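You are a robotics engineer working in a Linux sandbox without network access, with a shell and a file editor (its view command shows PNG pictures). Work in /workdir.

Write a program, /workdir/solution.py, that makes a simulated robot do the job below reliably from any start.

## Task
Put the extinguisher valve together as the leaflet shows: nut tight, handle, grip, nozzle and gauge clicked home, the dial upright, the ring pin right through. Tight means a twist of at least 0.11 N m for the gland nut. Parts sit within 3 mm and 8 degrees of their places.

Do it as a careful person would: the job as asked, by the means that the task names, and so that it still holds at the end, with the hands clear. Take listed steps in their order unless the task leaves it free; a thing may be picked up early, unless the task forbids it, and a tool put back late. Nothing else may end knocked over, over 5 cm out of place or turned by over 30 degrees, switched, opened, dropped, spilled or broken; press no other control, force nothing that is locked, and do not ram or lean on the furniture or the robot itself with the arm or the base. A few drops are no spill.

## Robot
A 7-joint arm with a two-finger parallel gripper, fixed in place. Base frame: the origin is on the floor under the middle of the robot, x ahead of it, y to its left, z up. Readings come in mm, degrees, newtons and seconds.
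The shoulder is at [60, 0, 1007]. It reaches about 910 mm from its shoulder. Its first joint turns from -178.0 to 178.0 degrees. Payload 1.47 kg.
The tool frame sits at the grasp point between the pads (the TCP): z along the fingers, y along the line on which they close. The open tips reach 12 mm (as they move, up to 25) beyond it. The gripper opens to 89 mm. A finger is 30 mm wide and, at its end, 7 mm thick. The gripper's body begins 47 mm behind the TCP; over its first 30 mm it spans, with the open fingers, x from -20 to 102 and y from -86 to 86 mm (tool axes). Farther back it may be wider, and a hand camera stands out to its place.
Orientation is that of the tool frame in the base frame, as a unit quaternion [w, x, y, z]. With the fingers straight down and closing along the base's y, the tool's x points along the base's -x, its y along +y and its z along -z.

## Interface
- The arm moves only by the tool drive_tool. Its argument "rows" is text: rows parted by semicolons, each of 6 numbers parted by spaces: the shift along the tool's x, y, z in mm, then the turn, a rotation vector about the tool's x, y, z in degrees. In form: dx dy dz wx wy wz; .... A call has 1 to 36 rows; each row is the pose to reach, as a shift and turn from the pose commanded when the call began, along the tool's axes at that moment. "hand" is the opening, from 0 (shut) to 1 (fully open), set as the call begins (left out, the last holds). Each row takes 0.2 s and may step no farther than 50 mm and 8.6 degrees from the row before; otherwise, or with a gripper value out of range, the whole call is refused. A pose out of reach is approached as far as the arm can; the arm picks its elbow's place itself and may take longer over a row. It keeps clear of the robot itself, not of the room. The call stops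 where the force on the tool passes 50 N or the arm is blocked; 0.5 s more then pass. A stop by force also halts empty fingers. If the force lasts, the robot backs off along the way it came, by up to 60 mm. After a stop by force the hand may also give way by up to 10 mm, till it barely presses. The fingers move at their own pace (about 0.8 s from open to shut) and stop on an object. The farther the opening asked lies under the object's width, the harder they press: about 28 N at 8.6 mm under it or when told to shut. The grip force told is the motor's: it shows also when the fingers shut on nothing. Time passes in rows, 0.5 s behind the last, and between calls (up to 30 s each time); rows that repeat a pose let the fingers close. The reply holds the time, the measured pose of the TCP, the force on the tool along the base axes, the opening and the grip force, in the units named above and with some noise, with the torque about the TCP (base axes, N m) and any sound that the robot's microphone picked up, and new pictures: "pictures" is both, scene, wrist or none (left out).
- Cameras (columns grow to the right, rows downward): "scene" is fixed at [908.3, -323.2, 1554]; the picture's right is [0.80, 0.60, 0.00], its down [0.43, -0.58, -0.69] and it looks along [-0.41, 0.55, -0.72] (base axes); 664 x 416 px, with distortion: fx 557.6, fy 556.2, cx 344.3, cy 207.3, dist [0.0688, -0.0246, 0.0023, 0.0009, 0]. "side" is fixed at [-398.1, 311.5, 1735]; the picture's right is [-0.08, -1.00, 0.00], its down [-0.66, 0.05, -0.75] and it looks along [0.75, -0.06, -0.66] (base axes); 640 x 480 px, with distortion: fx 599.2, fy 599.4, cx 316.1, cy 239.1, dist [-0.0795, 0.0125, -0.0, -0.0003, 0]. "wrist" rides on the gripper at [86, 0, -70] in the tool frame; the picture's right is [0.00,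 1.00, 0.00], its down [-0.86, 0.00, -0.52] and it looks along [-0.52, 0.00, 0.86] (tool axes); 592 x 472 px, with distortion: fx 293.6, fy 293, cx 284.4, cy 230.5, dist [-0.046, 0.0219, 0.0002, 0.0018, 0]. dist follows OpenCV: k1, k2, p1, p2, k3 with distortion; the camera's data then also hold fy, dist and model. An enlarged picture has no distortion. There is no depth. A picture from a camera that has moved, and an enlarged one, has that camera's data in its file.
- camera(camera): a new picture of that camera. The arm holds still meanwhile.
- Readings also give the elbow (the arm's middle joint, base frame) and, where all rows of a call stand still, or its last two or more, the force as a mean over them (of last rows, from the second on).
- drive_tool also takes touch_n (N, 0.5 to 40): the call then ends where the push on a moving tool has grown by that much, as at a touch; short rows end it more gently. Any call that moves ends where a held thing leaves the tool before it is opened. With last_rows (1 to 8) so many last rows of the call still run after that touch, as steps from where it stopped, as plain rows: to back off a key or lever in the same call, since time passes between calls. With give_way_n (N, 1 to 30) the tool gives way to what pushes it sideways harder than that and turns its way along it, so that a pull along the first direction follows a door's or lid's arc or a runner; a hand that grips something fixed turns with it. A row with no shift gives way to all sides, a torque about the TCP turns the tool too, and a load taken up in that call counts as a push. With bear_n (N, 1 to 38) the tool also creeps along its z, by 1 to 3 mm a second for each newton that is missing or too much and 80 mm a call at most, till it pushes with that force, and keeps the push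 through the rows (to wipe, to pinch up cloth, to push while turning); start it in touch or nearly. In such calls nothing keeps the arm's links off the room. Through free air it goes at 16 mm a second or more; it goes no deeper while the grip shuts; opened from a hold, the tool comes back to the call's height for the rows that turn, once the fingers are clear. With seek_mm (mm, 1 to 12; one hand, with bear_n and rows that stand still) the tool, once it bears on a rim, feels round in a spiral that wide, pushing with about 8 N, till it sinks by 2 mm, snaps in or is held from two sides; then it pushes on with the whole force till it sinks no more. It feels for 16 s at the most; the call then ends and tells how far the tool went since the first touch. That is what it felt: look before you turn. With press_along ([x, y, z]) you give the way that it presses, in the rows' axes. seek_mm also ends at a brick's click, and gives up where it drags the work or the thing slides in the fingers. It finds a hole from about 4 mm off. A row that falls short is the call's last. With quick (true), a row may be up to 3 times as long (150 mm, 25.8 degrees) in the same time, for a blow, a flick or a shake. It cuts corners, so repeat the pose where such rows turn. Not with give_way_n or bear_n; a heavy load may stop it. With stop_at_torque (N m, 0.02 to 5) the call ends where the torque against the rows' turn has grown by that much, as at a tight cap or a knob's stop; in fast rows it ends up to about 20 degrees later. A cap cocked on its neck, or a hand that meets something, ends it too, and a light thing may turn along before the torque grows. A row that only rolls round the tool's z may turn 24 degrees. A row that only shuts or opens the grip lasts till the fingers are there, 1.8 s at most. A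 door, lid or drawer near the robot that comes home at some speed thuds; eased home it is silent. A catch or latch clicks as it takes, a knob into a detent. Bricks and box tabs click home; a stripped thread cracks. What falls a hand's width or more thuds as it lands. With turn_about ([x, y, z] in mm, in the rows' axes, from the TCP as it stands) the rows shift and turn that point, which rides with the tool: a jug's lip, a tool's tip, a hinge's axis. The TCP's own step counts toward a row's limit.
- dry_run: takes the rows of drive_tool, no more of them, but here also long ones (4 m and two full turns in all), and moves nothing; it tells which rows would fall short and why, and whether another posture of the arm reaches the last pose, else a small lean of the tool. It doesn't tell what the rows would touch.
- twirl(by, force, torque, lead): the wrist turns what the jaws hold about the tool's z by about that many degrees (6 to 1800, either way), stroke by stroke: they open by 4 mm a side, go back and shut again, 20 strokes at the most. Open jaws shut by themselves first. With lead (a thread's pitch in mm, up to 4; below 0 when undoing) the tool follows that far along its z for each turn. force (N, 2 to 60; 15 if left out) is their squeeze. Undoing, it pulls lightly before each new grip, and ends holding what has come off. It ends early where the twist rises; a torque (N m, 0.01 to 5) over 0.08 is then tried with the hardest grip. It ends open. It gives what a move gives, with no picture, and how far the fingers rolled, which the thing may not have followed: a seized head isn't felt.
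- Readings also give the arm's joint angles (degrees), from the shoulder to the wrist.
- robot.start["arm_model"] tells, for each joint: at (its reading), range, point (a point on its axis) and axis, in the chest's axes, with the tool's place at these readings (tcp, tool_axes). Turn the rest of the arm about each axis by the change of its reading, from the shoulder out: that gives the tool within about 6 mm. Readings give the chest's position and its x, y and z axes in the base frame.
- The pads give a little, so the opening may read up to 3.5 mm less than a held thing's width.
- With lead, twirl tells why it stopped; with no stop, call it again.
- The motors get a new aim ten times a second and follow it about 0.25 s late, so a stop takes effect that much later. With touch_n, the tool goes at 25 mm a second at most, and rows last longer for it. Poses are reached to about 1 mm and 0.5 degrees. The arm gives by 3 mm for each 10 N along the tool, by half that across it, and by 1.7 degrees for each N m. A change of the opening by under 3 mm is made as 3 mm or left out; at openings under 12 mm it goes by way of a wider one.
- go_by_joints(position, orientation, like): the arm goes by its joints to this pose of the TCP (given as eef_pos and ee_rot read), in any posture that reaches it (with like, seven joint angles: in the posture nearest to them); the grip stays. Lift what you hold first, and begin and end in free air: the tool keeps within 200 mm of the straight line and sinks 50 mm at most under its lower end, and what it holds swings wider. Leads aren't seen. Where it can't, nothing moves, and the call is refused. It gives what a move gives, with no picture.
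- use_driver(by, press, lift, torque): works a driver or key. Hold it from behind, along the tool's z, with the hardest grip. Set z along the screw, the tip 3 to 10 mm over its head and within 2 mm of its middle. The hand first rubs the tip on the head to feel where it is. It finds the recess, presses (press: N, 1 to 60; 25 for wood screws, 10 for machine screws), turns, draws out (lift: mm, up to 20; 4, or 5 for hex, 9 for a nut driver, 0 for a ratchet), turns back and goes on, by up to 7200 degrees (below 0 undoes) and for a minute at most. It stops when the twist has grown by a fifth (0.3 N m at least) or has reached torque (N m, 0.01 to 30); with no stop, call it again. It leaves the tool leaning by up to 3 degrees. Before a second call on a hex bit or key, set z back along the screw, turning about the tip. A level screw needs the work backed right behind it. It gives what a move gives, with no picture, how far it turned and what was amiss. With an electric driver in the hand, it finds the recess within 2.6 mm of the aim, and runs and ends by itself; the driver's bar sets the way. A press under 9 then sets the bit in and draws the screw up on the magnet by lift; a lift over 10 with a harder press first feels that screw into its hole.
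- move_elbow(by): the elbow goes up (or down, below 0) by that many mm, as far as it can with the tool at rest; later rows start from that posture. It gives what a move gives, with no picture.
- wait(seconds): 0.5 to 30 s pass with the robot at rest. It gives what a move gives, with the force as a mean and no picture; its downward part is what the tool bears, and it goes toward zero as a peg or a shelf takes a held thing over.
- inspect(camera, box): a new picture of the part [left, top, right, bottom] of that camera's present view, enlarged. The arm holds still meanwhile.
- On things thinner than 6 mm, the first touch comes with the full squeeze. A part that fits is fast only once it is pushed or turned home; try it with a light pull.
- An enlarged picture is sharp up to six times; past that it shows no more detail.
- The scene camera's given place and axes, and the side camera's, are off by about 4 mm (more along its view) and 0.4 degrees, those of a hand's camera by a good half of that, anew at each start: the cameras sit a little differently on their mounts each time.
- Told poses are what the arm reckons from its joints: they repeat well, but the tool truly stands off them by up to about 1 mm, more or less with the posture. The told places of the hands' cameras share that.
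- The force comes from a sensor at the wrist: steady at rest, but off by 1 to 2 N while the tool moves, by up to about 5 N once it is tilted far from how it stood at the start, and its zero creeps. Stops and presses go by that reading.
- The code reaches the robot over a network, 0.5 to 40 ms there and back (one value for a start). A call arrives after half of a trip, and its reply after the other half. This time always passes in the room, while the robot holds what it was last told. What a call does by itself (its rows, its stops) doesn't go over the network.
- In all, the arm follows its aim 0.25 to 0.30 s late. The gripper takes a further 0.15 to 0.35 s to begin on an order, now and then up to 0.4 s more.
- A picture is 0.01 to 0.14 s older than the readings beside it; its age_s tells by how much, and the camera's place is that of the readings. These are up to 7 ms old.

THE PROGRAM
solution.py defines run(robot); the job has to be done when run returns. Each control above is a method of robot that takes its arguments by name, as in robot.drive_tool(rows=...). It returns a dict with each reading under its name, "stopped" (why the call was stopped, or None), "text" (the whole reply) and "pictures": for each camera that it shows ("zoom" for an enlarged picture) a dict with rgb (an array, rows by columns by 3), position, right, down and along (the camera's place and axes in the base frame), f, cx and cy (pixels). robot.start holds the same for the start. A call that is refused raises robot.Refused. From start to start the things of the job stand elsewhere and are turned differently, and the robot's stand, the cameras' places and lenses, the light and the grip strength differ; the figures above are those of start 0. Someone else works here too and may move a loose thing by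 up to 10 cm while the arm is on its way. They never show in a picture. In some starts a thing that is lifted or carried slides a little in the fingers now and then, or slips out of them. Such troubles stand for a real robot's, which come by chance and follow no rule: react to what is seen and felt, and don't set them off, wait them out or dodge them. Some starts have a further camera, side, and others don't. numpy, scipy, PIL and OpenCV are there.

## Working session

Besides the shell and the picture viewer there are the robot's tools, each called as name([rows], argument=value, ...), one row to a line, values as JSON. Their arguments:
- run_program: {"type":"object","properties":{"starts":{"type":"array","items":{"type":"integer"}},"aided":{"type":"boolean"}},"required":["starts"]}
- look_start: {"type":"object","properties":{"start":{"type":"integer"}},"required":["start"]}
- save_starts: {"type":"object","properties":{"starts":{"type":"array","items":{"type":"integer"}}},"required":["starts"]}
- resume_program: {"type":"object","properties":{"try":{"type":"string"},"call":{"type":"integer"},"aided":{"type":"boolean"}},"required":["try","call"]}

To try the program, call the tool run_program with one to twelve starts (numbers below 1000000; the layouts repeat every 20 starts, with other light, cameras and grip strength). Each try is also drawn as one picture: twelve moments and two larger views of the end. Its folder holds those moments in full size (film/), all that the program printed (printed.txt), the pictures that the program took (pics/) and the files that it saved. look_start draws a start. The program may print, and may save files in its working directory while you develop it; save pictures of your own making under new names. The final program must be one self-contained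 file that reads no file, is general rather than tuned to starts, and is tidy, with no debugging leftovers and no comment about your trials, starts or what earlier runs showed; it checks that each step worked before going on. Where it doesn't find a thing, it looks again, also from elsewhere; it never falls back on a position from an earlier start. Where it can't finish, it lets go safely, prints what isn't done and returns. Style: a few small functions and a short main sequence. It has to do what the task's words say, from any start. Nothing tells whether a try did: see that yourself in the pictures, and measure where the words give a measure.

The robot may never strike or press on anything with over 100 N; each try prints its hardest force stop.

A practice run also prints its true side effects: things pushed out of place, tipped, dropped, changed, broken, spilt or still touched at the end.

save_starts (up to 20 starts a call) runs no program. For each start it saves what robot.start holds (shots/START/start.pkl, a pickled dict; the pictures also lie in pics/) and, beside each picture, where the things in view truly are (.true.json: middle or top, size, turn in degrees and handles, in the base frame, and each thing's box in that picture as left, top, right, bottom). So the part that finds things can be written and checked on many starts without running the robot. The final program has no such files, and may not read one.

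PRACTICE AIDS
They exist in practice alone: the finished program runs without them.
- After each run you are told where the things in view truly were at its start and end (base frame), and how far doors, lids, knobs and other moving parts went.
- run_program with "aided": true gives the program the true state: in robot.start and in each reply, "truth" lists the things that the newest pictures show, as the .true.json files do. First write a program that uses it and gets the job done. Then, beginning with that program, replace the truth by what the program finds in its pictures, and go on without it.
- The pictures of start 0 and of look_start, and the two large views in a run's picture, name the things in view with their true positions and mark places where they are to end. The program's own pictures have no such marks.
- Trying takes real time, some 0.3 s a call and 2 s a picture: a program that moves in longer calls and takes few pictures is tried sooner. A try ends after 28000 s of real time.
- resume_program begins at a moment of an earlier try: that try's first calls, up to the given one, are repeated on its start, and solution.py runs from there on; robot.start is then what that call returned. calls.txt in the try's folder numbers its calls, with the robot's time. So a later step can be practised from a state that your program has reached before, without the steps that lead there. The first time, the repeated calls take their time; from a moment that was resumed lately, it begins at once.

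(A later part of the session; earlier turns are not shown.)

```bash
cd /workdir; cat src/1_*.py src/2_*.py
```

```text
"""Assemble the extinguisher valve in the leaflet's order.

Every thing is a small solid model, found by matching its edges in pictures of the wrist camera.
Grasps are chosen by checking the hand against those models and against the arm's reach.
Lengths are in mm, angles in degrees, poses are 4 x 4 matrices in the robot's base frame.
"""
from contextlib import suppress
from dataclasses import dataclass, replace
from functools import cached_property, lru_cache, partial
from itertools import chain, product

import cv2
import numpy as np
from scipy.spatial import ConvexHull
from scipy.spatial.transform import Rotation

X, Y, Z = np.eye(3)
SAME = np.eye(4)
COLOURS = ("blue", "red", "green", "gold", "dark", "bright", "wood")


class Trouble(Exception):
    """A step did not work out."""


class Refusal(Trouble):
    """The robot would not make a move."""


class Lost(Trouble):
    """Trying the step again would not help."""


# ---------------------------------------------------------------- poses

def norm(v):
    return np.sqrt(np.square(v).sum(-1))


def unit(v):
    return np.asarray(v, float) / (norm(v)[..., None] + 1e-12)


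def pose(R=np.eye(3), p=(0, 0, 0)):
    T = np.eye(4)
    T[:3, :3], T[:3, 3] = R, p
    return T


def shift(v):
    return pose(p=v)


def nudge(d):
    """Pose from a shift and a rotation vector."""
    return pose(Rotation.from_rotvec(d[3:], degrees=True).as_matrix(), d[:3])


def twist(T):
    """Shift and rotation vector of a pose."""
    return np.r_[T[:3, 3], Rotation.from_matrix(T[:3, :3]).as_rotvec(degrees=True)]


def turn(axis, angle):
    return nudge(np.r_[0, 0, 0, unit(axis) * angle])


def frame(z, x, p=(0, 0, 0)):
    z = unit(z)
    y = unit(np.cross(z, x))
    return pose(np.column_stack([np.cross(y, z), y, z]), p)


def inv(T):
    return pose(T[:3, :3].T, -T[:3, :3].T @ T[:3, 3])


def apply(T, points):
    return np.asarray(points) @ T[:3, :3].T + T[:3, 3]


def heading(azimuth, elevation=0):
    a, e = np.radians([azimuth, elevation])
    return np.array([np.cos(a) * np.cos(e), np.sin(a) * np.cos(e), np.sin(e)])


def angle(a, b):
    return np.degrees(np.arccos(np.clip(np.dot(unit(a), unit(b)), -1, 1)))


def spins(step, end=360):
    return [turn(Z, a) for a in np.arange(0, end, step)]


def around(axis, count):
    F = frame(axis, np.eye(3)[np.argmin(np.abs(axis))])
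    a = (np.arange(count) + .5) * 2 * np.pi / count
    return np.outer(np.cos(a), F[:3, 0]) + np.outer(np.sin(a), F[:3, 1])


def grid(xs, ys, z=0.):
    return np.array([(x, y, z) for x in xs for y in ys], float)


# ---------------------------------------------------------------- solid models

def rect(x0, x1, y0, y1, bevel=0):
    if not bevel:
        return [(x0, y0), (x1, y0), (x1, y1), (x0, y1)]
    return [(x0 + bevel, y0), (x1 - bevel, y0), (x1, y0 + bevel), (x1, y1 - bevel),
            (x1 - bevel, y1), (x0 + bevel, y1), (x0, y1 - bevel), (x0, y0 + bevel)]


class Shape:
    """Convex solids with the edges and colours that a camera sees of them."""

    def __init__(self, pitch=1.5):
        self.pitch = pitch
        self.edges = np.zeros((0, 8))      # point, tangent, radius of a round outline, its slope
        self.cloud = np.zeros((0, 3))
        self.solids = []
        self.painted, self.colours = np.zeros((0, 3)), np.zeros(0, int)

    def add(self, points, tangent, radius=0., slope=0.):
        for side in (1, -1) if np.any(radius) else (1,):
            one = side * np.ones(len(points))
            rows = np.column_stack([points, np.broadcast_to(tangent, points.shape), one * radius, one * slope])
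            self.edges = np.vstack([self.edges, rows])

    def line(self, a, b, r0=0., r1=0.):
        a, b = np.array(a, float), np.array(b, float)
        count = int(norm(b - a) / self.pitch)
        t = (np.arange(count) + .5) / max(count, 1)
        self.add(a + np.outer(t, b - a), unit(b - a), r0 + t * (r1 - r0), (r1 - r0) / norm(b - a))
        return self

    def path(self, *points):
            self.line(a, b)
        return self

    def circle(self, centre, axis, radius, tube=0.):
        out = around(axis, max(12, int(2 * np.pi * radius / self.pitch)))
        self.add(centre + radius * out, np.cross(axis, out), tube)
        if tube:
            self.cloud = np.vstack([self.cloud] + [centre + radius * out + tube * d for d in (out, axis, -axis)])
        return self

    def solid(self, foot, top):
        planes = ConvexHull(np.vstack([foot, top])).equations
        self.solids.append(planes[np.unique(planes.round(3), axis=0, return_index=True)[1]])
        ends = [(c, np.roll(c, 1, 0)) for c in (foot, top)] + [(foot, top)]
        lines = [np.linspace(a, b, int(norm(b - a) / (2.5 * self.pitch)) + 1, endpoint=False)
                 for starts, stops in ends for a, b in zip(starts, stops)]
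        self.cloud = np.vstack([self.cloud, (foot + top).mean(0) / 2] + lines)

    def prism(self, outline, low, high, axis=2):
        foot, top = (np.insert(np.array(outline, float), axis, v, axis=1) for v in (low, high))
        self.solid(foot, top)
        self.path(*foot, foot[0]).path(*top, top[0])
        for a, b in zip(foot, top):
            self.line(a, b)
        return self

    def cone(self, z0, r0, z1, r1, rims=(0, 1), origin=(0, 0, 0), axis=Z):
        ends = [(origin + axis * z0, r0), (origin + axis * z1, r1)]
        self.solid(*(c + r * around(axis, 14) for c, r in ends))
        self.line(ends[0][0], ends[1][0], r0, r1)
        for i in rims:
            self.circle(ends[i][0], axis, ends[i][1])
        return self

    def paint(self, colour, points):
        self.painted = np.vstack([self.painted, points])
        self.colours = np.r_[self.colours, [COLOURS.index(colour)] * len(points)]
        return self

    @cached_property
    def planes(self):
        most = max(map(len, self.solids))
        return np.array([np.resize(s, (most, 4)) for s in self.solids], np.float32).transpose(1, 0, 2)

    @cached_property
    def middle(self):
        return (self.cloud.min(0) + self.cloud.max(0)) / 2

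    @cached_property
    def radius(self):
        return norm(self.cloud - self.middle).max()

    def heights(self, points):
        """Height of each point over each face: faces x solids x points."""
        return self.planes[..., :3] @ points.T.astype(np.float32) + self.planes[..., 3:]

    def contains(self, points):
        return self.heights(points).max(0).min(0) < 0

    def distances(self, points, moves, within):
        """Least distance to the points, up to `within`, after each of some moves of them all."""
        reach = within + norm(moves).max()
        heights = self.heights(points[norm(points - self.middle) < self.radius + reach])
        solids, near = np.nonzero(heights.max(0) < reach)
        rises = self.planes[..., :3] @ moves.T.astype(np.float32)
        return (heights[:, solids, near, None] + rises[:, solids]).max(0).min(0, initial=within)

    def hides(self, points, eye, shrink):
        start = self.heights(points) + shrink
        rate = self.heights(eye[None]) + shrink - start
        t = -start / np.where(np.abs(rate) < 1e-6, 1e-6, rate)
        enter = np.maximum(np.where(rate < 0, t, 0).max(0), 0)
        return (enter < np.where(rate >= 0, t, 1 - 18 / norm(eye - points)).min(0)).any(0)

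    def outline(self, eye, most):
        edges = self.edges[np.linspace(0, len(self.edges) - 1, min(most, len(self.edges))).astype(int)]
        side = unit(np.cross(edges[:, 3:6], eye - edges[:, :3]))
        return edges[:, :3] + edges[:, 6:7] * side, edges[:, 3:6] + edges[:, 7:8] * side


def bottom(shape, T):
    return (shape.cloud @ T[2, :3]).min() + T[2, 3]


def foremost(shape, T, way):
    """The middle of what stands out farthest in a direction on a placed shape."""
    cloud = apply(T, shape.cloud)
    return cloud[cloud @ way > (cloud @ way).max() - 1].mean(0)


def clearances(shape, T, moves, others, within):
    """Least gap, up to `within`, between other placed shapes and a placed shape after each of some moves."""
    gaps = np.full(len(moves), float(within))
    for other, U in others:
        D = inv(U) @ T
        if norm(apply(D, shape.middle) - other.middle) < shape.radius + other.radius + within + norm(moves).max():
            gaps = np.minimum(gaps, other.distances(apply(D, shape.cloud), moves @ U[:3, :3], within))
            gaps = np.minimum(gaps, shape.distances(apply(inv(D), other.cloud), -moves @ T[:3, :3], within))
    return gaps


def clearance(shape, T, others, within=30.):
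    return clearances(shape, T, np.zeros((1, 3)), others, within)[0]
# ---------------------------------------------------------------- the hand and the things

FULL_OPENING = 89.
CAMERA = frame([-.5177, 0, .8555], Y, [86, 0, -70])


def tip_reach(opening):
    """How far the finger tips stand beyond the TCP: the fingers swing on links."""
    return np.sqrt(55 ** 2 - (opening / 2 - 8.8) ** 2) - 29.6


@lru_cache(None)
def hand_shape(opening, sweep=0):
    """The hand at an opening, with the room that its fingers take to open by `sweep` more."""
    shape, tip = Shape(4), tip_reach(opening)
    inner, outer, elbow = opening / 2, (opening + sweep) / 2, 52 + .385 * (opening + sweep)
    for k in (1, -1):
        shape.prism(rect(k * inner, k * (outer + 7), tip - 20, tip), -15, 15, 0)
        link = [(inner, tip - 20), (outer + 13, tip - 20), (outer + 20, tip - 42), (elbow, -38), (elbow, -62), (inner, -62)]
        shape.prism([(k * y, z) for y, z in link], -16, 16, 0)
    shape.pitch = 10
    shape.prism([(-20, -47), (20, -47), (38, -140), (-38, -140)], -52, 52, 1)
    shape.prism(rect(-62, -25, -130, -85), -20, 20, 1)
    shape.prism([(70, -79), (102, -60), (116, -85), (86, -104)], -18, 18, 1)
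    shape.prism([(90, -85), (98, -95), (38, -135), (30, -125)], -6, 6, 1)
    return shape.prism(rect(-50, 50, -50, 50, 29), -290, -140)


def body_shape():
    """The valve body on its jig: x towards the nozzle's port, the gauge's port towards -y."""
    shape = Shape(3).prism(rect(-49.6, 49.6, -39.7, 39.7), 0, 9.8).prism(rect(-71.9, 71.9, -11.9, 11.9), 0, 3.7)
    shape.pitch = 2
    shape.cone(10, 19, 35, 19, [1]).cone(35, 15.5, 45, 15.5, []).prism(rect(-20, 20, -18, 18, 3), 45, 77)
    shape.prism(rect(-15, 15, -14, 14, 1.5), 76, 87.5).cone(87, 11, 98.3, 11, [1]).circle(98.6 * Z, Z, 8.4)
    for axis, face in ((X, 30), (-Y, 28)):
        shape.cone(17, 9.5, face - .3, 9.5, [1], 60 * Z, axis).circle(60 * Z + (face - 1.4) * axis, axis, 4.8)
    shape.paint("blue", grid((-42, -25, 25, 42), (-15, 0, 15, 32), 10)).paint("blue", grid((-54, 54), (-8, 8), 4))
    return shape.paint("gold", [(0, -17.5, 72), (19.5, 0, 72), (0, 17.5, 60), (-19.5, 0, 60), (13, 0, 88), (-13, 0, 88)])


def holder_shape():
    """The parts' holder, with a peg at both ends because they are hard to tell apart."""
    shape = Shape(4).prism(rect(-55, 55, -85, 85, 4), 0, 17.8)
    for k in (1, -1):
        shape.solid(*((30 * k, 60 * k, z) + 4 * around(Z, 8) for z in (17, 25)))
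    return shape.paint("dark", grid((-47, 0, 47), (-77, -30, 30, 77), 18))


def leaflet_shape():
    """The leaflet on its stand, from the middle of its lower edge backwards."""
    shape = Shape(10).path((-210, 60, 105), (-210, 0, 0), (210, 0, 0), (210, 60, 105))
    shape.solid(*(np.array([(x, 0, 0), (x, 200, 0), (x, 165, 275), (x, 150, 275)]) for x in (-212, 212)))
    shape.paint("bright", grid(range(-200, 201, 25), (3,), 7))
    return shape.paint("wood", grid(range(-200, 201, 50), (-10,))).paint("wood", grid((-222, 222), (-5, 0, 5)))


def spring_shape():
    shape = Shape(1).cone(.5, 6.9, 23.5, 6.9).circle(.5 * Z, Z, 5.1).circle(23.5 * Z, Z, 5.1)
    shape.paint("bright", [6.9 * d + z * Z for z in (6, 12, 18) for d in around(Z, 10)])
    return shape.paint("bright", [6 * d + z * Z for z in (.5, 23.5) for d in around(Z, 8)])


def stem_shape():
    shape = Shape(1).cone(0, 4, 9, 4, [0]).cone(9, 7.8, 12.4, 7.8).cone(12.4, 7.9, 16, 7.9, [1])
    shape.cone(16, 4, 42.7, 4, []).cone(42.7, 4, 44, 2.8, [1])
    shape.paint("dark", 7.8 * around(Z, 8) + 10.5 * Z)
    return shape.paint("gold", [4 * d + z * Z for z in (22, 30, 38) for d in around(Z, 8)])


def nut_shape():
    shape = Shape(1.2).cone(0, 13.3, 16, 13.3).circle(16 * Z, Z, 4.9).circle(0 * Z, Z, 10.8)
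    return shape.paint("bright", [r * d + z * Z for r, z in ((9, 16), (13.3, 5), (13.3, 11), (12, 0)) for d in around(Z, 10)])


def bonnet_shape():
    """A part of the job next door that looks much like the nut."""
    shape = Shape(1.5).cone(0, 15.5, 18, 15.5).circle(18 * Z, Z, 4.2)
    return shape.paint("bright", 10 * around(Z, 8) + 18 * Z)


def handle_shape():
    shape = Shape(2).prism(rect(-20.9, 25, -18.6, 18.6), 0, 11.8).prism(rect(-89, -20.9, .5, 9.8), -9.4, 9.4, 1)
    cheek = [(-20.9, 11.8), (25, 11.8), (25, 48.3), (19.2, 54), (-15.1, 54), (-20.9, 48.3)]
    for k in (1, -1):
        shape.prism(cheek, 15.8 * k, 18.8 * k, 1).circle(np.array([-12, 18.8 * k, 42]), Y, 3)
        shape.paint("dark", [(x, 18.8 * k, z) for x in (-14, 2, 18) for z in (8, 28, 48)])
        shape.paint("dark", [(x, 9.4 * k, 5) for x in range(-84, -25, 11)])
    shape.paint("dark", grid(range(-84, -25, 11), (0,), 10))
    return shape.cone(-16, 3, 16, 3, [], (20, 0, 46.5), Y)


def grip_shape():
    side = [(-107, 0), (8.6, 0), (8.6, 12), (4.8, 15.8), (-39, 15.8), (-104.6, 9.3), (-107, 5)]
    shape = Shape(2).prism(side, -13.8, 13.8, 1)
    for y in (-13.8, 13.8):
        shape.path((-3.6, y, 0), (-3.6, y, 3), (3.6, y, 3), (3.6, y, 0))
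        shape.paint("red", [(x, y, 5) for x in range(-100, 0, 19)])
    for x in range(-100, 5, 20):
        shape.paint("red", grid((x,), (-9, 9), min(15.8, 19.7 + .1 * x))).paint("red", grid((x,), (-9, 9), 0))
    return shape


def pin_shape():
    shape = Shape(1.2).cone(0, 1.9, 45.3, 1.9, []).circle(59.5 * Z, Y, 12.8, 1.5)
    return shape.paint("gold", 12.8 * around(Y, 12) + 59.5 * Z)


def gauge_shape():
    """The dial faces +z, with the green field towards +y."""
    shape = Shape(1.2).cone(0, 4.5, 10, 4.5, [0]).cone(10, 15, 23.4, 15).cone(23.4, 15, 24.7, 13.8, [1])
    dial = 24.7 * Z
    shape.path(*(dial + 11.4 * heading(a) for a in np.linspace(20, 160, 19)))
    for a in (20, 66.7, 113.3):
        shape.line(dial + 2.5 * heading(a), dial + 11 * heading(a))
    for colour, a in (("gold", 43), ("green", 90), ("red", 137)):
        shape.paint(colour, [dial + 8 * heading(a - 7), dial + 8 * heading(a + 7)])
    shape.paint("bright", [dial + 7 * heading(a) for a in (230, 270, 310)]).paint("bright", 15 * around(Z, 12) + 17 * Z)
    return shape.paint("gold", 9 * around(Z, 6) + 10 * Z)


def nozzle_shape():
    shape = Shape(1.2).cone(0, 3.2, 1.2, 4.4, [0]).cone(1.2, 4.4, 9, 4.4, []).cone(9, 8, 19, 8, [0])
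    shape.cone(19, 8, 20.8, 6.8, []).cone(20.8, 6.8, 55.2, 11.5, [1])
    return shape.paint("dark", [r * d + z * Z for z, r in ((14, 8), (30, 8.1), (40, 9.4), (50, 10.8)) for d in around(Z, 7)])


BODY, HOLDER, LEAFLET = body_shape(), holder_shape(), leaflet_shape()
UPRIGHT = Shape(4).cone(10, 19, 45, 19).prism(rect(-20, 30, -28, 18, 5), 45, 77).cone(77, 16, 99, 11)
SOCKETS = grid((-30, 30), (-60, 0, 60))
```

```bash
cd /workdir; cat src/3_*.py src/4_*.py
```

```text
# ---------------------------------------------------------------- pictures

BINS = 8
WOOD = np.array([120, 100, 73])


def ramp(x, zero, one):
    return np.clip((x - zero) / (one - zero), 0, 1)


def told_pose(picture):
    return frame(picture["along"], picture["right"], picture["position"])


class View:
    """An undistorted picture with its camera's pose and whatever of the hand may hide things in it."""

    def __init__(self, picture, mount=SAME, screens=(), wood=WOOD):
        self.rgb, self.f, self.centre = picture["rgb"], picture["f"], np.array([picture["cx"], picture["cy"]])
        if "dist" in picture:
            K = np.array([[self.f, 0, self.centre[0]], [0, self.f, self.centre[1]], [0, 0, 1]])
            self.rgb = cv2.undistort(self.rgb, K, np.array(picture["dist"], float))
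        self.told = told_pose(picture)
        self.T = self.told @ mount
        self.screens, self.wood = list(screens), wood
        self.size = np.array(self.rgb.shape[1::-1])
        self.cache = {}

    @property
    def eye(self):
        return self.T[:3, 3]

    @property
    def lens(self):
        return np.array([[self.f, 0, self.centre[0]], [0, self.f, self.centre[1]], [0, 0, 1]]) @ self.T[:3, :3].T

    def project(self, points):
        local = (points - self.eye) @ self.T[:3, :3]
        return self.centre + self.f * local[..., :2] / np.maximum(local[..., 2:], 1), local[..., 2]

    def covers(self, points, margin=3):
        uv = self.project(points)[0]
        return ((uv > margin) & (uv < self.size - 1 - margin)).all(-1)

    def sees(self, points, others=()):
        seen = self.covers(points)
        for shape, T in [*self.screens, *others]:
            seen[seen] = ~shape.hides(apply(inv(T), points[seen]), apply(inv(T), self.eye), -.7)
        return seen

    @cached_property
    def clear(self):
        """Map of the pixels that no screen takes up."""
        columns, rows = self.size // 8
        pixels = grid((np.arange(columns) + .5) * self.size[0] / columns, (np.arange(rows) + .5) * self.size[1] / rows, 1)
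        seen = self.sees(self.eye + 900 * pixels @ np.linalg.inv(self.lens).T).reshape(columns, rows).T
        return cv2.resize(np.uint8(seen), (self.size + 1) // 2, interpolation=cv2.INTER_NEAREST)

    def read(self, image, points):
        """A map's values at the points, and 0 beyond its borders."""
        u, v = np.rint(self.project(points)[0] / 2).astype(int).T
        return image[np.clip(v, 0, image.shape[0] - 1), np.clip(u, 0, image.shape[1] - 1)] * self.covers(points)

    def on_plane(self, uv, z):
        ray = self.T[:3, :3] @ np.r_[(uv - self.centre) / self.f, 1]
        return self.eye + ray * (z - self.eye[2]) / ray[2]

    def smooth(self, sigma, low=(0, 0), high=(None, None)):
        return cv2.GaussianBlur(np.sqrt(self.rgb[low[1]:high[1], low[0]:high[0]] + np.float32(8)), (0, 0), max(1, sigma))

    def sample(self, uv, sigma):
        low = np.maximum(uv.min((0, 1)) - 3 * sigma - 3, 0).astype(int)
        image = self.smooth(sigma, low, (uv.max((0, 1)) + 3 * sigma + 4).astype(int))
        return cv2.remap(image, np.float32(uv - low), None, cv2.INTER_LINEAR, borderMode=cv2.BORDER_REPLICATE)

    def colours(self):
        """How much each pixel looks like each of COLOURS, judged against the bench's wood."""
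        r, g, b = np.log((self.smooth(1) ** 2 - 6) / np.float32(self.wood + 2)).transpose(2, 0, 1)
        blue, red, gold = ramp(b - r, .72, .92), ramp(r - g, .25, .55), ramp(g - b, .15, .4)
        grey = ramp(b - r, .25, .42) * (1 - blue)
        wood = ramp(b - r, .32, .2) * (1 - red) * (1 - gold)
        return [blue, red, ramp(g - r, .35, .6) * ramp(g - b, -.3, -.1), gold * (1 - red),
                grey * ramp(g, -.1, -.35), grey * ramp(g, -.35, -.1), wood]

    def evidence(self, slack):
        """Maps in per cent at half size: how near an edge of each direction lies, then how near each colour."""
        slack = int(np.clip(round(1.5 ** round(np.log(slack) / np.log(1.5))), 2, 17))
        if slack not in self.cache:
            image = self.smooth(slack / 3)
            gx, gy = (cv2.Sobel(image, -1, *d) * max(1, slack / 3) / 8 for d in ((1, 0), (0, 1)))
            strength = ramp(np.sqrt((gx * gx + gy * gy).sum(2)), .05, .25)
            direction = np.arctan2(2 * (gx * gy).sum(2), (gx * gx - gy * gy).sum(2))
            disc = cv2.getStructuringElement(cv2.MORPH_ELLIPSE, (2 * (slack // 2) + 1,) * 2)
            edges = (strength * ramp(np.cos(direction - 2 * np.pi * k / BINS), .5, .9) for k in range(BINS))
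            edges = np.array([cv2.GaussianBlur(cv2.dilate(m, disc), (0, 0), slack / 3)[::2, ::2] for m in edges])
            colours = [cv2.dilate(m, disc)[::2, ::2] for m in self.colours()]
            self.cache[slack] = np.int8(100 * np.concatenate([edges - .5 * np.roll(edges, BINS // 2, 0), colours]))
        return self.cache[slack]


def visible_edges(shape, T, view, most=2000):
    """Points of the edges that the shape turns to the camera, and the edges' normals in the picture."""
    eye = apply(inv(T), view.eye)
    points, tangents = shape.outline(eye, most)
    front = ~shape.hides(points, eye, .3)
    points, tangents = apply(T, points[front]), tangents[front] @ T[:3, :3].T
    uv, depth = view.project(points)
    along = view.project(points + tangents)[0] - uv
    keep = norm(along) * depth / view.f > .25
    return points[keep], unit(along[keep])[:, ::-1] * [1, -1]


def match_edges(shape, T, view, reach, others):
    """For each visible edge point: its place, its plane's normal, the way to the picture's edge, that edge's strength."""
    points, normals = visible_edges(shape, T, view)
    seen = view.sees(points, others)
    points, normals = points[seen], normals[seen]
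    if not len(points):
        return points, points, np.zeros(0), np.zeros(0)
    uv, depth = view.project(points)
    scale = view.f / np.median(depth)
    step = max(reach * scale, 2.5) / 8
    line = uv[:, None] + step * np.arange(-10, 11)[:, None] * normals[:, None]
    aside = max(1.5, .35 * scale) * normals[:, None, ::-1] * [1, -1]
    profile = view.sample(np.vstack([line - aside, line, line + aside]), .7 * step).reshape(3, -1, 21, 3).mean(0)
    slope = norm(profile[:, 2:] - profile[:, :-2]) * max(1, .7 * step) / (2 * step)
    before, here, after = slope[:, :-2], slope[:, 1:-1], slope[:, 2:]
    peaks = (here > before) & (here >= after)
    best = (peaks * np.sqrt(here) * np.exp(-.7 * (np.arange(-8, 9) / 8) ** 2)).argmax(1)
    a, b, c, found = (v[np.arange(len(best)), best] for v in (before, here, after, peaks))
    offset = step * (best - 8 + np.clip(.5 * (a - c) / np.minimum(a - 2 * b + c, -1e-6), -.5, .5))
    planes = np.column_stack([normals, -(normals * (uv - view.centre)).sum(1) / view.f]) @ view.T[:3, :3].T
    return points, planes, offset * depth / view.f, found * ramp(b, .04, .24)


def motion_rows(points, planes, F):
    """How the points move along the plane normals under small shifts and turns of frame F."""
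    n = planes @ F[:3, :3]
    return np.hstack([n, np.radians(np.cross(apply(inv(F), points), n))])


def fit(shape, T, views, play, others=(), axes=None, reaches=(2.5, 1.7, 1.2, .8, .5, .5), mount_play=None, tolerance=.4):
    """Refine a pose by its edges; `play` is its uncertainty along and about `axes` (else the base's, at its middle).

    With `mount_play` the views' common camera mount is refined too. Returns the pose and the share of edges found.
    """
    F = shift(apply(T, shape.middle)) if axes is None else axes
    prior = np.diag(.5 / np.maximum(np.r_[play, mount_play or [0] * 6], 1e-3)) ** 2
    start, mounts, x = T, [v.T for v in views], np.zeros(12)
    for reach in reaches:
        matches = [match_edges(shape, T, v, reach, others) for v in views]
        J = np.vstack([np.hstack([motion_rows(*m[:2], F), -motion_rows(*m[:2], v.T)]) for m, v in zip(matches, views)])
        offset, strength = (np.concatenate([m[i] for m in matches]) for i in (2, 3))
        share = np.concatenate([np.full(len(m[2]), 16 / max(len(m[2]), 40)) for m in matches])
        step = np.zeros(12)
        for _ in range(6):
            weight = share * strength / (1 + ((offset - J @ step) / (reach / 3)) ** 2)
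            step = np.linalg.solve(J.T * weight @ J + prior, J.T @ (weight * offset) - prior @ x)
        x += step
        T = F @ nudge(x[:6]) @ inv(F) @ start
        for view, mount in zip(views, mounts):
            view.T = mount @ nudge(x[6:]) if mount_play else mount
    return T, (strength * (np.abs(offset - J @ step) < tolerance)).sum() / max(len(offset), 20)


def edge_marks(shape, T, view):
    """Edge points of a placed shape, and the evidence map in which each should score."""
    points, normals = visible_edges(shape, T, view, 150)
    return points, np.round(np.arctan2(normals[:, 1], normals[:, 0]) * BINS / np.pi).astype(int) % BINS


def colour_marks(shape, T, view):
    """Painted points of a placed shape and their maps. Bright metal mirrors the bench except near its top."""
    points = apply(T, shape.painted)
    mirroring = (shape.colours == COLOURS.index("bright")) & (points[:, 2] < points[:, 2].max() - 4)
    front = ~shape.hides(shape.painted, apply(inv(T), view.eye), .6) & ~mirroring
    return points[front], BINS + shape.colours[front]


def support(marks, shape, T, spots, views, slack):
    """How well the views bear out the marks of the shape at pose T, shifted to each of some close-lying spots."""
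    middle, total, weight = spots.mean(0), np.zeros(len(spots)), np.zeros(len(spots))
    for view in views:
        points, kinds = marks(shape, shift(middle) @ T, view)
        if len(points):
            maps = view.evidence(slack * view.f / norm(middle + T[:3, 3] - view.eye))
            rays, moves = (np.float32(view.lens @ p.T) for p in (points - view.eye, spots - middle))
            u, v, w = rays[:, None] + moves[..., None]
            u, v = u / (2 * w), v / (2 * w)
            inside = cv2.remap(view.clear, u, v, cv2.INTER_NEAREST)
            values = cv2.remap(maps.reshape(-1, maps.shape[2]), u, v + np.float32(kinds * maps.shape[1]), cv2.INTER_NEAREST)
            total += (values * inside).mean(1) / 100
            weight += inside.mean(1)
    return total / np.maximum(weight + .03, .8)


def matched(shape, T, views, play, others=(), axes=None, slack=2.4):
    """A pose fitted to the views, and how well its edges and colours then agree with them."""
    T, edges = fit(shape, T, views, play, others, axes, tolerance=slack / 4)
    colours = support(colour_marks, shape, pose(T[:3, :3]), T[None, :3, 3], views, slack / 2)[0]
    return T, .65 * edges + .35 * colours


def best_match(shape, starts, views, play, others=(), axes=None):
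    """The best match from several starting poses. That from the first stands unless another is clearly better."""
    matches = [matched(shape, T, views, play, others, axes) for T in starts]
    return max(matches, key=lambda match: match[1] + .06 * (match is matches[0]))


def scores(shape, T, spots, views, slack):
    """Edges and colours together; the edges are tried only where the colours fit."""
    marks = support(colour_marks, shape, T, spots, views, slack) / 3
    likely = marks > .15
    if likely.any():
        marks[likely] += support(edge_marks, shape, T, spots[likely], views, slack) * 2 / 3
    return marks


def search(shape, poses, spots, views, slack, count=6):
    """The best few distinct placements among the poses shifted to the spots, as (score, pose)."""
    if not len(spots):
        return []
    found = []
    tiles = np.unique(np.floor((spots[:, :2] - spots[:, :2].min(0)) / 80), axis=0, return_inverse=True)[1].ravel()
    for near in (spots[tiles == tile] for tile in range(tiles.max() + 1)):
        middle = near.mean(0) + 15 * Z
        facing = sorted(views, key=lambda v: angle(middle - v.eye, v.T[:3, 2]) + 40 * (1 - v.read(v.clear, near + 15 * Z).mean()))
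        for T in poses:
            marks = scores(shape, T, near, facing[:3 + int(shape.radius > 200)], slack)
            found += [(marks[i], shift(near[i]) @ T) for i in np.argsort(-marks)[:6] if marks[i] > .3]
    best = []
    for mark, T in sorted(found, key=lambda f: -f[0]):
        if all(norm(apply(T, shape.middle) - apply(U, shape.middle)) > 15 for _, U in best):
            best.append((mark, T))
            if len(best) == count:
                break
    return best


# ---------------------------------------------------------------- the arm

class Chain:
    """The arm's kinematics, for many postures at once."""

    def __init__(self, start):
        model, chest = start["arm_model"], pose(np.array(start["chest axes"]).T, start["chest position"])
        self.zero, (self.low, self.high) = np.array(model["at"]), np.array(model["range"]).T
        self.points, self.axes = apply(chest, model["point"]), unit(model["axis"]) @ chest[:3, :3].T
        self.tool = chest @ pose(np.array(model["tool_axes"]).T, model["tcp"])
        self.shoulder = self.points[0]

    def forward(self, q):
        """Tool poses, and a point and the direction of each joint's axis."""
        T, (points, axes) = np.tile(SAME, (len(q), 1, 1)), np.zeros((2, len(q), 7, 3))
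        turns = Rotation.from_rotvec(((q - self.zero)[..., None] * self.axes).reshape(-1, 3), degrees=True)
        for i, R in enumerate(turns.as_matrix().reshape(-1, 7, 3, 3).swapaxes(0, 1)):
            axes[:, i], points[:, i] = T[:, :3, :3] @ self.axes[i], T[:, :3, :3] @ self.points[i] + T[:, :3, 3]
            T[:, :3, :3] = T[:, :3, :3] @ R
            T[:, :3, 3] = points[:, i] - T[:, :3, :3] @ self.points[i]
        return T @ self.tool, points, axes

    def solve(self, goals, q, rounds=30, wrap=False):
        """Postures near q that reach the goals, and whether each does."""
        goals, q = np.array(goals), np.array(np.broadcast_to(q, (len(goals), 7)), float)
        for _ in range(rounds):
            T, points, axes = self.forward(q)
            off = Rotation.from_matrix(goals[:, :3, :3] @ T[:, :3, :3].swapaxes(1, 2)).as_rotvec()
            error = np.hstack([(goals[:, :3, 3] - T[:, :3, 3]) / 300, off])
            J = np.concatenate([np.cross(axes, T[:, None, :3, 3] - points) / 300, axes], 2)
            step = np.degrees(J @ np.linalg.solve(J.swapaxes(1, 2) @ J + 1e-3 * np.eye(6), error[..., None]))[..., 0]
            q += step * np.minimum(1, 25 / (np.abs(step).max(1, keepdims=True) + 1e-9))
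            if wrap:
                q[:, 6] = (q[:, 6] + 180) % 360 - 180
            q = np.clip(q, self.low, self.high)
        return q, np.abs(error).max(1) < 2e-3

    def strain(self, q, table):
        """Cost of postures: infinite at the joints' ends, with a flipped wrist, a low arm or close to the robot's column."""
        T, points, _ = self.forward(q)
        room = np.minimum(q - self.low, self.high - q).min(1)
        hand = [T[:, :3, 3], points[:, 4], T[:, :3, :3] @ CAMERA[:3, 3] + T[:, :3, 3], T[:, :3, 3] - 260 * T[:, :3, 2]]
        column = np.min([norm((p - self.shoulder)[:, :2]) for p in hand], 0)
        cost = (q[:, 2] / 70) ** 2 + (q[:, 4] / 120) ** 2 + 2 * ramp(room, 35, 8) + 2 * ramp(q[:, 3], 65, 35)
        high = (points[:, 3, 2] > self.shoulder[2]) & (points[:, 4:, 2].min(1) > table + 85)
        good = high & (room > 8) & (q[:, 3] > 35) & (q[:, 3] < 166) & (q[:, 5] > 3) & (column > 165)
        return np.where(good, cost + 2 * ramp(column, 240, 165), np.inf)

    def postures(self, goals, table):
        """The easiest posture for each goal, and its strain."""
        goals = np.array(goals)
        wrist = goals[:, :3, 3] - 250 * goals[:, :3, 2] - self.shoulder
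        seeds = np.array([(0, 15, 0, 100, 0, 60, 0), (0, 15, 0, 100, 70, 50, -90), (0, 15, 0, 100, -70, 50, 90)], float)
        seeds = seeds[:, None].repeat(len(goals), 1)
        seeds[..., 0] = np.degrees(np.arctan2(wrist[:, 1], wrist[:, 0]))
        q, reached = self.solve(np.tile(goals, (len(seeds), 1, 1)), seeds.reshape(-1, 7), wrap=True)
        strain = np.where(reached, self.strain(q, table), np.inf).reshape(len(seeds), -1)
        best = strain.argmin(0), np.arange(len(goals))
        return q.reshape(seeds.shape)[best], strain[best]


class Arm:
    """The robot's controls in terms of base-frame poses."""

    def __init__(self, robot):
        self.robot, self.reading, self.chain = robot, robot.start, Chain(robot.start)
        self.aim, self.mount, self.wood, self.clicked = self.T, SAME, WOOD, False

    @property
    def T(self):
        return pose(Rotation.from_quat(np.roll(self.reading["ee_rot"], -1)).as_matrix(), self.reading["eef_pos"])

    @property
    def q(self):
        return np.array(self.reading["joint angles"])

    @property
    def opening(self):
        return self.reading["gripper_width"]

    @property
    def force(self):
        return np.array(self.reading.get("mean force", self.reading["force"]))

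    def call(self, control, **arguments):
        try:
            reply = getattr(self.robot, control)(**arguments)
        except self.robot.Refused as refusal:
            raise Refusal(f"{control} was refused: {refusal}") from None
        heard = str(reply.get("heard"))
        self.clicked = (self.clicked or "snap" in heard) and "pop" not in heard
        if "gripper_width" in reply:
            self.reading = reply
        return reply

    def line(self, T, step=40., rest=0, opening=None, **options):
        """Go straight to T in rows of at most `step`, then stand for `rest` rows. True if nothing stopped it."""
        way = twist(inv(self.aim) @ T)
        count = max(1, int(np.ceil(max(norm(way[:3]) / step, norm(way[3:]) / min(8, step)))))
        if count + rest > 36:
            halfway = self.aim @ nudge(way / 2)
            return self.line(halfway, step, 0, opening, **options) and self.line(T, step, rest, **options)
        rows = ";".join(" ".join(f"{v:.3f}" for v in way * min(1, (i + 1) / count)) for i in range(count + rest))
        if opening is not None:
            options["hand"] = float(np.clip(opening / FULL_OPENING, 0, 1))
        stopped = self.call("drive_tool", rows=rows, **options)["stopped"]
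        self.aim = self.T if stopped else T
        return not stopped

    def home_in(self, T):
        """Go straight to T and take out what the arm then lacks of it."""
        self.line(T, 15, 1)
        if np.abs(twist(inv(T) @ self.T)).max() > .6:
            self.line(T @ inv(self.T) @ self.aim, 15, 1)

    def advance(self, way, length, **guard):
        """Go so far along a direction from where the arm aims. Returns how much of it was left."""
        start = self.T[:3, 3]
        self.line(shift(length * way) @ self.aim, 3 if guard else 15, 1, **guard)
        return length - (self.T[:3, 3] - start) @ way

    def seek(self, way):
        """Bear lightly along a direction and feel round for an opening."""
        along = (way @ self.T[:3, :3]).tolist()
        if not self.call("drive_tool", rows=";".join(["0 0 0 0 0 0"] * 3), bear_n=8, seek_mm=4, press_along=along)["stopped"]:
            self.aim = self.T
            self.advance(way, 4, touch_n=1)
        self.aim = self.T

    def press(self, way, length, most, idle):
        """Push on in steps up to a click, a length or a force over `idle`, giving way to side loads. Returns the force."""
        start = self.T[:3, 3]
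        for _ in range(25):
            load, gone = self.force - idle, self.T[:3, 3] - start
            if self.clicked or -load @ way > most or gone @ way > length:
                break
            aside = .2 * load - .7 * gone
            if not self.line(shift(2.5 * way + aside - aside @ way * way) @ self.aim, rest=2):
                break
        self.line(self.T)
        return -load @ way

    def fingers(self, opening):
        self.line(self.aim, opening=opening)

    def glide(self, T, **guard):
        if not self.line(T, 30, **guard) or norm(self.T[:3, 3] - T[:3, 3]) > 5:
            self.aim = self.T
            raise Trouble("the hand was held up on its way")

    def swing(self, T, q):
        """Go by the joints to pose T in posture q; if that is refused, follow the same way in short straight moves."""
        orientation = np.roll(Rotation.from_matrix(T[:3, :3]).as_quat(), 1)
        try:
            self.call("go_by_joints", position=T[:3, 3].tolist(), orientation=orientation.tolist(), like=q.tolist())
            self.aim = self.T
        except Refusal:
            count = 2 + int(np.abs(q - self.q).max() / 20)
            for U in [*self.chain.forward(np.linspace(self.q, q, count))[0][1:-1], T]:
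                self.glide(U, touch_n=10)

    def picture(self, point, radius):
        """An enlarged picture of the wrist camera that takes in a ball about the point."""
        lens, local = self.robot.start["pictures"]["wrist"], apply(inv(self.T @ CAMERA @ self.mount), point)
        size = np.array(lens["rgb"].shape[1::-1])
        half = size * np.clip(lens["f"] * radius / max(local[2], 1) / size[1], 1 / 12, .49)
        middle = np.clip([lens["cx"], lens["cy"]] + lens["f"] * local[:2] / max(local[2], 1), half, size - half)
        reply = self.call("inspect", camera="wrist", box=[int(v) for v in np.r_[middle - half, middle + half]])
        return View(reply["pictures"]["zoom"], self.mount, [(hand_shape(round(self.opening)), self.T)], self.wood)
```

```bash
cd /workdir; cat src/5_*.py src/6_*.py
```

```text
# ---------------------------------------------------------------- the parts

@dataclass(eq=False)
class Holds:
    """Holds on a part that share the direction of the hand."""
    grasp: np.ndarray       # the tool's pose in the part's frame
    shifts: np.ndarray      # from there to each hold, along the tool's axes
    costs: np.ndarray
    width: float
    seats: bool             # firm enough to put the part home with

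    def fitted(self, shape):
        """Those of the holds in which nothing but the pads touches the part."""
        hand = hand_shape(self.width + 1.5)
        free = clearances(hand, self.grasp, self.shifts @ self.grasp[:3, :3].T, [(shape, SAME)], 1) > 0
        return replace(self, shifts=self.shifts[free], costs=self.costs[free])


def pinches(patch, close, ahead, width, leans, least, seats=True, cost=0.):
    """Holds whose pads cover at least that share of a patch of the part's middle plane.

    To seat a part, the covered piece should be centred on its line of push, where x is 0.
    """
    groups = []
    for lean, side in product(leans, (1, -1)):
        z = apply(turn(close, lean), ahead)
        F = frame(z, side * np.cross(close, z), np.mean(patch, 0))
        x, _, depth = apply(inv(F), patch).T
        dx, dz = grid(range(-20, 21, 2), np.arange(depth.min() + 1, depth.max() + 6, 1.5)).T[:2, :, None]
        cover = ramp(15 - np.abs(x - dx), .5, 4) * ramp(dz - depth, 0, 4) * (dz - depth < 28)
        centres = cover @ patch / (cover.sum(1, keepdims=True) + 1e-6)
        off_centre = ((apply(inv(F), centres)[:, 0] - dx[:, 0]) / 20) ** 2 + seats * (centres[:, 0] / 5) ** 2
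        costs, firm = cost + 3 * (1 - cover.mean(1)) + (lean / 45) ** 2 + off_centre, cover.mean(1) >= least
        groups.append(Holds(F @ shift(-tip_reach(width) * Z), (dx * X + dz * Z)[firm], costs[firm], width, seats))
    return [group for group in groups if len(group.costs)]


def axis_patch(low, high):
    return np.outer(np.linspace(low, high, 12), Z)


@dataclass(eq=False)
class Part:
    name: str
    shape: Shape
    rests: list             # the ways in which it can lie, handiest first
    symmetries: list
    holds: list = ()
    seat: np.ndarray = None     # where the hand brings it, in the valve's frame
    way: np.ndarray = None      # the direction in which it goes there
    lead: float = 0.            # the length of that way
    touch: float = 8.           # the force at which it counts as caught on that way
    entered: float = 3.     # how much of the way may then be left if it is rightly in
    sunk: float = None      # its height when it stands in the holder
    settles: float = 0.     # how far it goes on from there
    clicks: bool = False
    stopovers: list = None      # the ways in which to set it down, if not its rests
    pose: np.ndarray = None
    rest: int = 0
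    plan: object = None
    placed: bool = False        # it is at its seat, if not yet home
    secured: bool = False       # it has clicked, is tight or was felt to be all the way in
    home: bool = False
    guesses: tuple = ()

    def __post_init__(self):
        self.stopovers = self.stopovers or self.rests
        self.rests = [shift(-self.landmark(R)[1] * [1, 1, 0] - bottom(self.shape, R) * Z) @ R for R in self.rests]
        self.holds = [group for group in (group.fitted(self.shape) for group in self.holds) if len(group.costs)]

    def landmark(self, T):
        """Colour and place of a painted point that lies high up and near the middle, if possible in the main colour."""
        points, colours = apply(T, self.shape.painted), self.shape.colours
        merit = points[:, 2] - .2 * norm((points - points.mean(0))[:, :2]) + 4 * (colours == np.bincount(colours).argmax())
        best = np.argmax(merit.round(2))
        return COLOURS[colours[best]], points[best]

    def placements(self, rest, count):
        """A rest at so many turns about the upright, unless they are all alike."""
        return [rest] if len(self.symmetries) > 2 and abs(rest[2, 2]) > .99 else [S @ rest for S in spins(360 / count)]


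BONNET = Part("bonnet", bonnet_shape(), [SAME], spins(90))


def make_parts():
    """The parts in the leaflet's order."""
    round_, steep, flat = spins(15), (0, 15, 30, 38, 45, 52, 60), (60, 70, 80, 90, 105, 120, 135, 150)
    both = sorted({k * a for a in steep for k in (1, -1)})
    tip, sides, dropped = partial(turn, Y), [turn(X, 90), turn(X, -90)], shift(10 * Z) @ turn(Y, 90)
    front, ring = pose(np.column_stack([X, Z, -Y])), 59.5 * Z
    spring = Part("spring", spring_shape(), [SAME, tip(90)], round_ + [shift(24 * Z) @ tip(180) @ S for S in round_],
                  pinches(axis_patch(13, 23.5), Y, -Z, 14, steep, .25)
                  + pinches(axis_patch(4, 20), Y, -Z, 14, (80, 90), .3, False)
                  + pinches(2.5 * around(Z, 6) + 12 * Z, Z, X, 24, (0,), .6, False, 2),
                  shift(94.5 * Z), -Z, 16, 3, sunk=17.8, settles=30.5)
    stem = Part("stem", stem_shape(), [SAME, tip(98)], round_,
                pinches(axis_patch(27, 42), Y, -Z, 8, steep, .15)
                + pinches(axis_patch(10, 16), Y, -Z, 15.8, (80, 90, 100), .5, False),
                shift(79 * Z), -Z, 28, 4, sunk=8.8)
    nut = Part("gland nut", nut_shape(), [SAME, tip(90), tip(180)], round_,
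               pinches(axis_patch(3, 15.5), Y, -Z, 27, steep, .4) + pinches(axis_patch(.5, 15.5), Y, -Z, 27, flat, .3, False),
               shift(94.2 * Z), -Z, 36, 4, settles=5, stopovers=[SAME, tip(90), dropped])
    handle = Part("handle", handle_shape(), [SAME, *sides, tip(211), tip(180), tip(90)], [SAME],
                  pinches([(x, 0, z) for x in (-6, 2, 10) for z in range(28, 51, 4)], Y, -Z, 37.6, both, .6)
                  + pinches([(x, 0, z) for x in (-6, 2, 10) for z in range(4, 51, 8)], Y, -X, 37.6, both, .25, False, 2)
                  + [g for k in (1, -1) for z, leans in ((24, (35, 42, 48, 54, 70, 90)), (3, (110, 125, 135, 145)))
                     for g in pinches(axis_patch(z, z + 21) + (2, 17.3 * k, 0), X, -Z, 45.7, -k * np.array(leans), .4, False)],
                  shift(77 * Z), -Z, 54, 6, 5, clicks=True)
    grip = Part("grip", grip_shape(), [SAME, *sides, tip(175)], [SAME],
                pinches([(x, 0, z) for x in range(-20, 9, 2) for z in (11, 13, 15)], Y, -Z, 27.8, both, .25)
                + pinches([(x, 0, z) for x in range(-8, 8, 4) for z in (4, 8, 12)], Y, -X, 27.8, both, .3, False, 2)
                + [g for k in (1, -1) for g in pinches(grid(range(-38, -13, 4), (7 * k, 11 * k), 8), Z, -k * Y, 15.8,
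                                                       (-30, 0, 30), .4, False, 2)],
                shift([20, 0, 124]), -Z, 16, 6, 4.5, clicks=True, stopovers=[SAME, turn(X, 42), turn(X, -42), tip(-65), *sides, tip(175)])
    pin = Part("ring pin", pin_shape(), [turn(X, 90)], spins(180),
               pinches(ring + 12.8 * around(Y, 20), Y, -Z, 4, both, .4)
               + [g for k in (1, -1) for g in pinches([ring], X, k * Y, 28.6, (-15, 0, 15), .2, cost=2)],
               shift([-11.9, 26, 119]) @ front, Y, 51, 6, sunk=4.2)
    gauge = Part("gauge", gauge_shape(), [SAME, *(tip(a) @ S for a in (90, 47) for S in spins(90)), tip(180)], [SAME],
                 [g for S in round_ for g in pinches(axis_patch(12, 23), S[:3, 1], -Z, 30, steep, .55)]
                 + [g for S in spins(30) for g in pinches(axis_patch(10.5, 23), S[:3, 1], -Z, 30, flat[3:], .35, False)],
                 shift([0, -19.2, 60]) @ front, Y, 17, 6, 4.5, sunk=9.6, clicks=True, stopovers=[SAME, tip(90), dropped])
    nozzle = Part("nozzle", nozzle_shape(), [tip(85.7), tip(180)], round_,
                  pinches(axis_patch(32, 41), Y, -Z, 19.4, (45, 60, 70, 80, 86, 95), .4)
                  + pinches(axis_patch(51, 55), Y, -Z, 23, steep[2:] + flat[1:4], .8, False)
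                  + pinches(axis_patch(10, 19), Y, Z, 16, steep[2:] + flat[1:4], .3, False)
                  + pinches(2.5 * around(Z, 6) + 27.6 * Z, Z, X, 55.2, (0,), .6, False, 2),
                  shift([21, 0, 60]) @ tip(90), -X, 17, 5, 6.8, sunk=8.8, clicks=True)
    return [spring, stem, nut, handle, grip, pin, gauge, nozzle]
# ---------------------------------------------------------------- moving among the things

BENCH_HEIGHT = 750.


def between(T, U, count):
    way = twist(inv(T) @ U)
    return [T @ nudge(way * k / count) for k in range(1, count + 1)]


class Cell(Arm):
    """The arm together with what is known of the bench around it."""

    def __init__(self, robot):
        self.valve = shift(BENCH_HEIGHT * Z)
        self.fixtures, self.strangers, self.outline, self.parts = [], [], None, make_parts()
        self.held, self.in_hand = None, SAME
        super().__init__(robot)

    def call(self, control, **arguments):
        reply = super().call(control, **arguments)
        if self.held and self.opening < 1.5:
            part, self.held, self.aim = self.held, None, self.T
            part.pose = None
            raise Trouble(f"the {part.name} slipped out of the fingers")
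        return reply

    @property
    def carried(self):
        return self.T @ self.in_hand

    @property
    def table(self):
        return self.valve[2, 3]

    def way(self, part):
        return self.valve[:3, :3] @ part.way

    def on_bench(self, points, margin):
        return (points[:, :2] @ self.outline[:, :2].T + self.outline[:, 2]).max(1) < -margin

    def things(self, *without):
        placed = [(p.shape, p.pose) for p in self.parts if p.pose is not None and p not in (self.held, *without)]
        return self.fixtures + self.strangers + placed

    def screened(self, views):
        """The views, with the valve marked as hiding what lies behind it."""
        for view in views:
            view.screens += [(UPRIGHT, self.valve)] + [(p.shape, p.pose) for p in self.parts if p.home]
        return views

    def moving(self, T):
        return [(hand_shape(round(self.opening)), T)] + ([(self.held.shape, T @ self.in_hand)] if self.held else [])

    def lowest(self, T):
        return min(bottom(*thing) for thing in self.moving(T)) - self.table

    def gap(self, T, within):
        return min(clearance(*thing, self.things(), within) for thing in self.moving(T))

    def raised(self, T, q, height):
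        """A pose and posture above T at the given height, drawn in or pushed out as far as the reach needs."""
        rise, inward = height - self.lowest(T), unit((self.chain.shoulder - T[:3, 3]) * [1, 1, 0])
        if rise <= 0:
            return T, q
        goals = [shift(rise * Z + pull * inward) @ T for pull in (0, 30, -40, 70, -80, 120, 190)]
        postures, reached = self.chain.solve(goals, q)
        least = self.gap(T, 8) - 1.5
        for i in np.argsort(np.isinf(self.chain.strain(postures, self.table)), kind="stable"):
            if reached[i] and all(self.gap(U, 8) > least for U in between(T, goals[i], 8)):
                return goals[i], postures[i]
        return None

    def travel(self, T, q, **guard):
        """Go up, over by the joints and down to pose T in posture q, as low as is safe."""
        self.aim = self.T
        for height in (105, 150, 200, 260, 340):
            start, end = self.raised(self.aim, self.q, height), self.raised(T, q, height)
            if not (start and end):
                continue
            postures = np.linspace(start[1], end[1], 25)
            poses = self.chain.forward(postures)[0]
            least = min(self.gap(start[0], 30) - 8, self.gap(end[0], 30) - 8)
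            if all(self.lowest(U) > 85 and self.gap(U, 30) > max(least, 3) for U in poses):
                break
        else:
            raise Trouble("no free way was found")
        if start[0] is not self.aim:
            self.glide(start[0])
        hops = int(np.clip(np.ceil(np.abs(start[1] - end[1])[:6].max() / 70), 1, 4))
        for k in range(24 // hops, 24, 24 // hops):
            self.swing(poses[k], postures[k])
        self.swing(*end)
        if end[0] is not T:
            self.glide(T, **guard)

    def look(self, point, radius, side=0, elevation=55, distance=200, roll=None, subject=None):
        """A picture of the point from about `side` degrees off the direction in which the robot stands."""
        toward = self.chain.shoulder - point
        azimuth = np.degrees(np.arctan2(toward[1], toward[0])) + side
        changes = np.array(list(product((0, -25, 25, -50, 50), (0, -14, 14, 28), range(0, 360, 45))))
        ways = [heading(azimuth + a, min(elevation + e, 88)) for a, e, _ in changes]
        goals = [frame(-way, np.cross(Z, way), point + distance * way) @ turn(Z, spin) @ inv(CAMERA @ self.mount)
                 for way, spin in zip(ways, changes[:, 2])]
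        postures, strain = self.chain.postures(goals, self.table)
        cost = strain + (changes[:, 0] / 25) ** 2 + (changes[:, 1] / 18) ** 2 + norm(postures - self.q) / 150
        if roll is not None:
            cost += 6 * (1 - np.cos(np.radians(changes[:, 2] - roll)))
        for shape, U in self.things(subject) if subject else ():
            cost += 4 * shape.hides(apply(inv(U), point + distance * np.array(ways)), apply(inv(U), point), -4)
        for i in np.argsort(cost)[:np.isfinite(cost).sum()]:
            if self.lowest(goals[i]) > 50 and self.gap(goals[i], 25) >= 25:
                with suppress(Trouble):
                    self.travel(goals[i], postures[i])
                    if self.opening < 80 and clearance(hand_shape(FULL_OPENING), self.T, self.things()) > 8:
                        self.fingers(FULL_OPENING)
                    return self.picture(point, radius)
        if distance > 450:
            raise Trouble("no place to look from was found")
        return self.look(point, radius, side, elevation, distance + 70, roll, subject)
```

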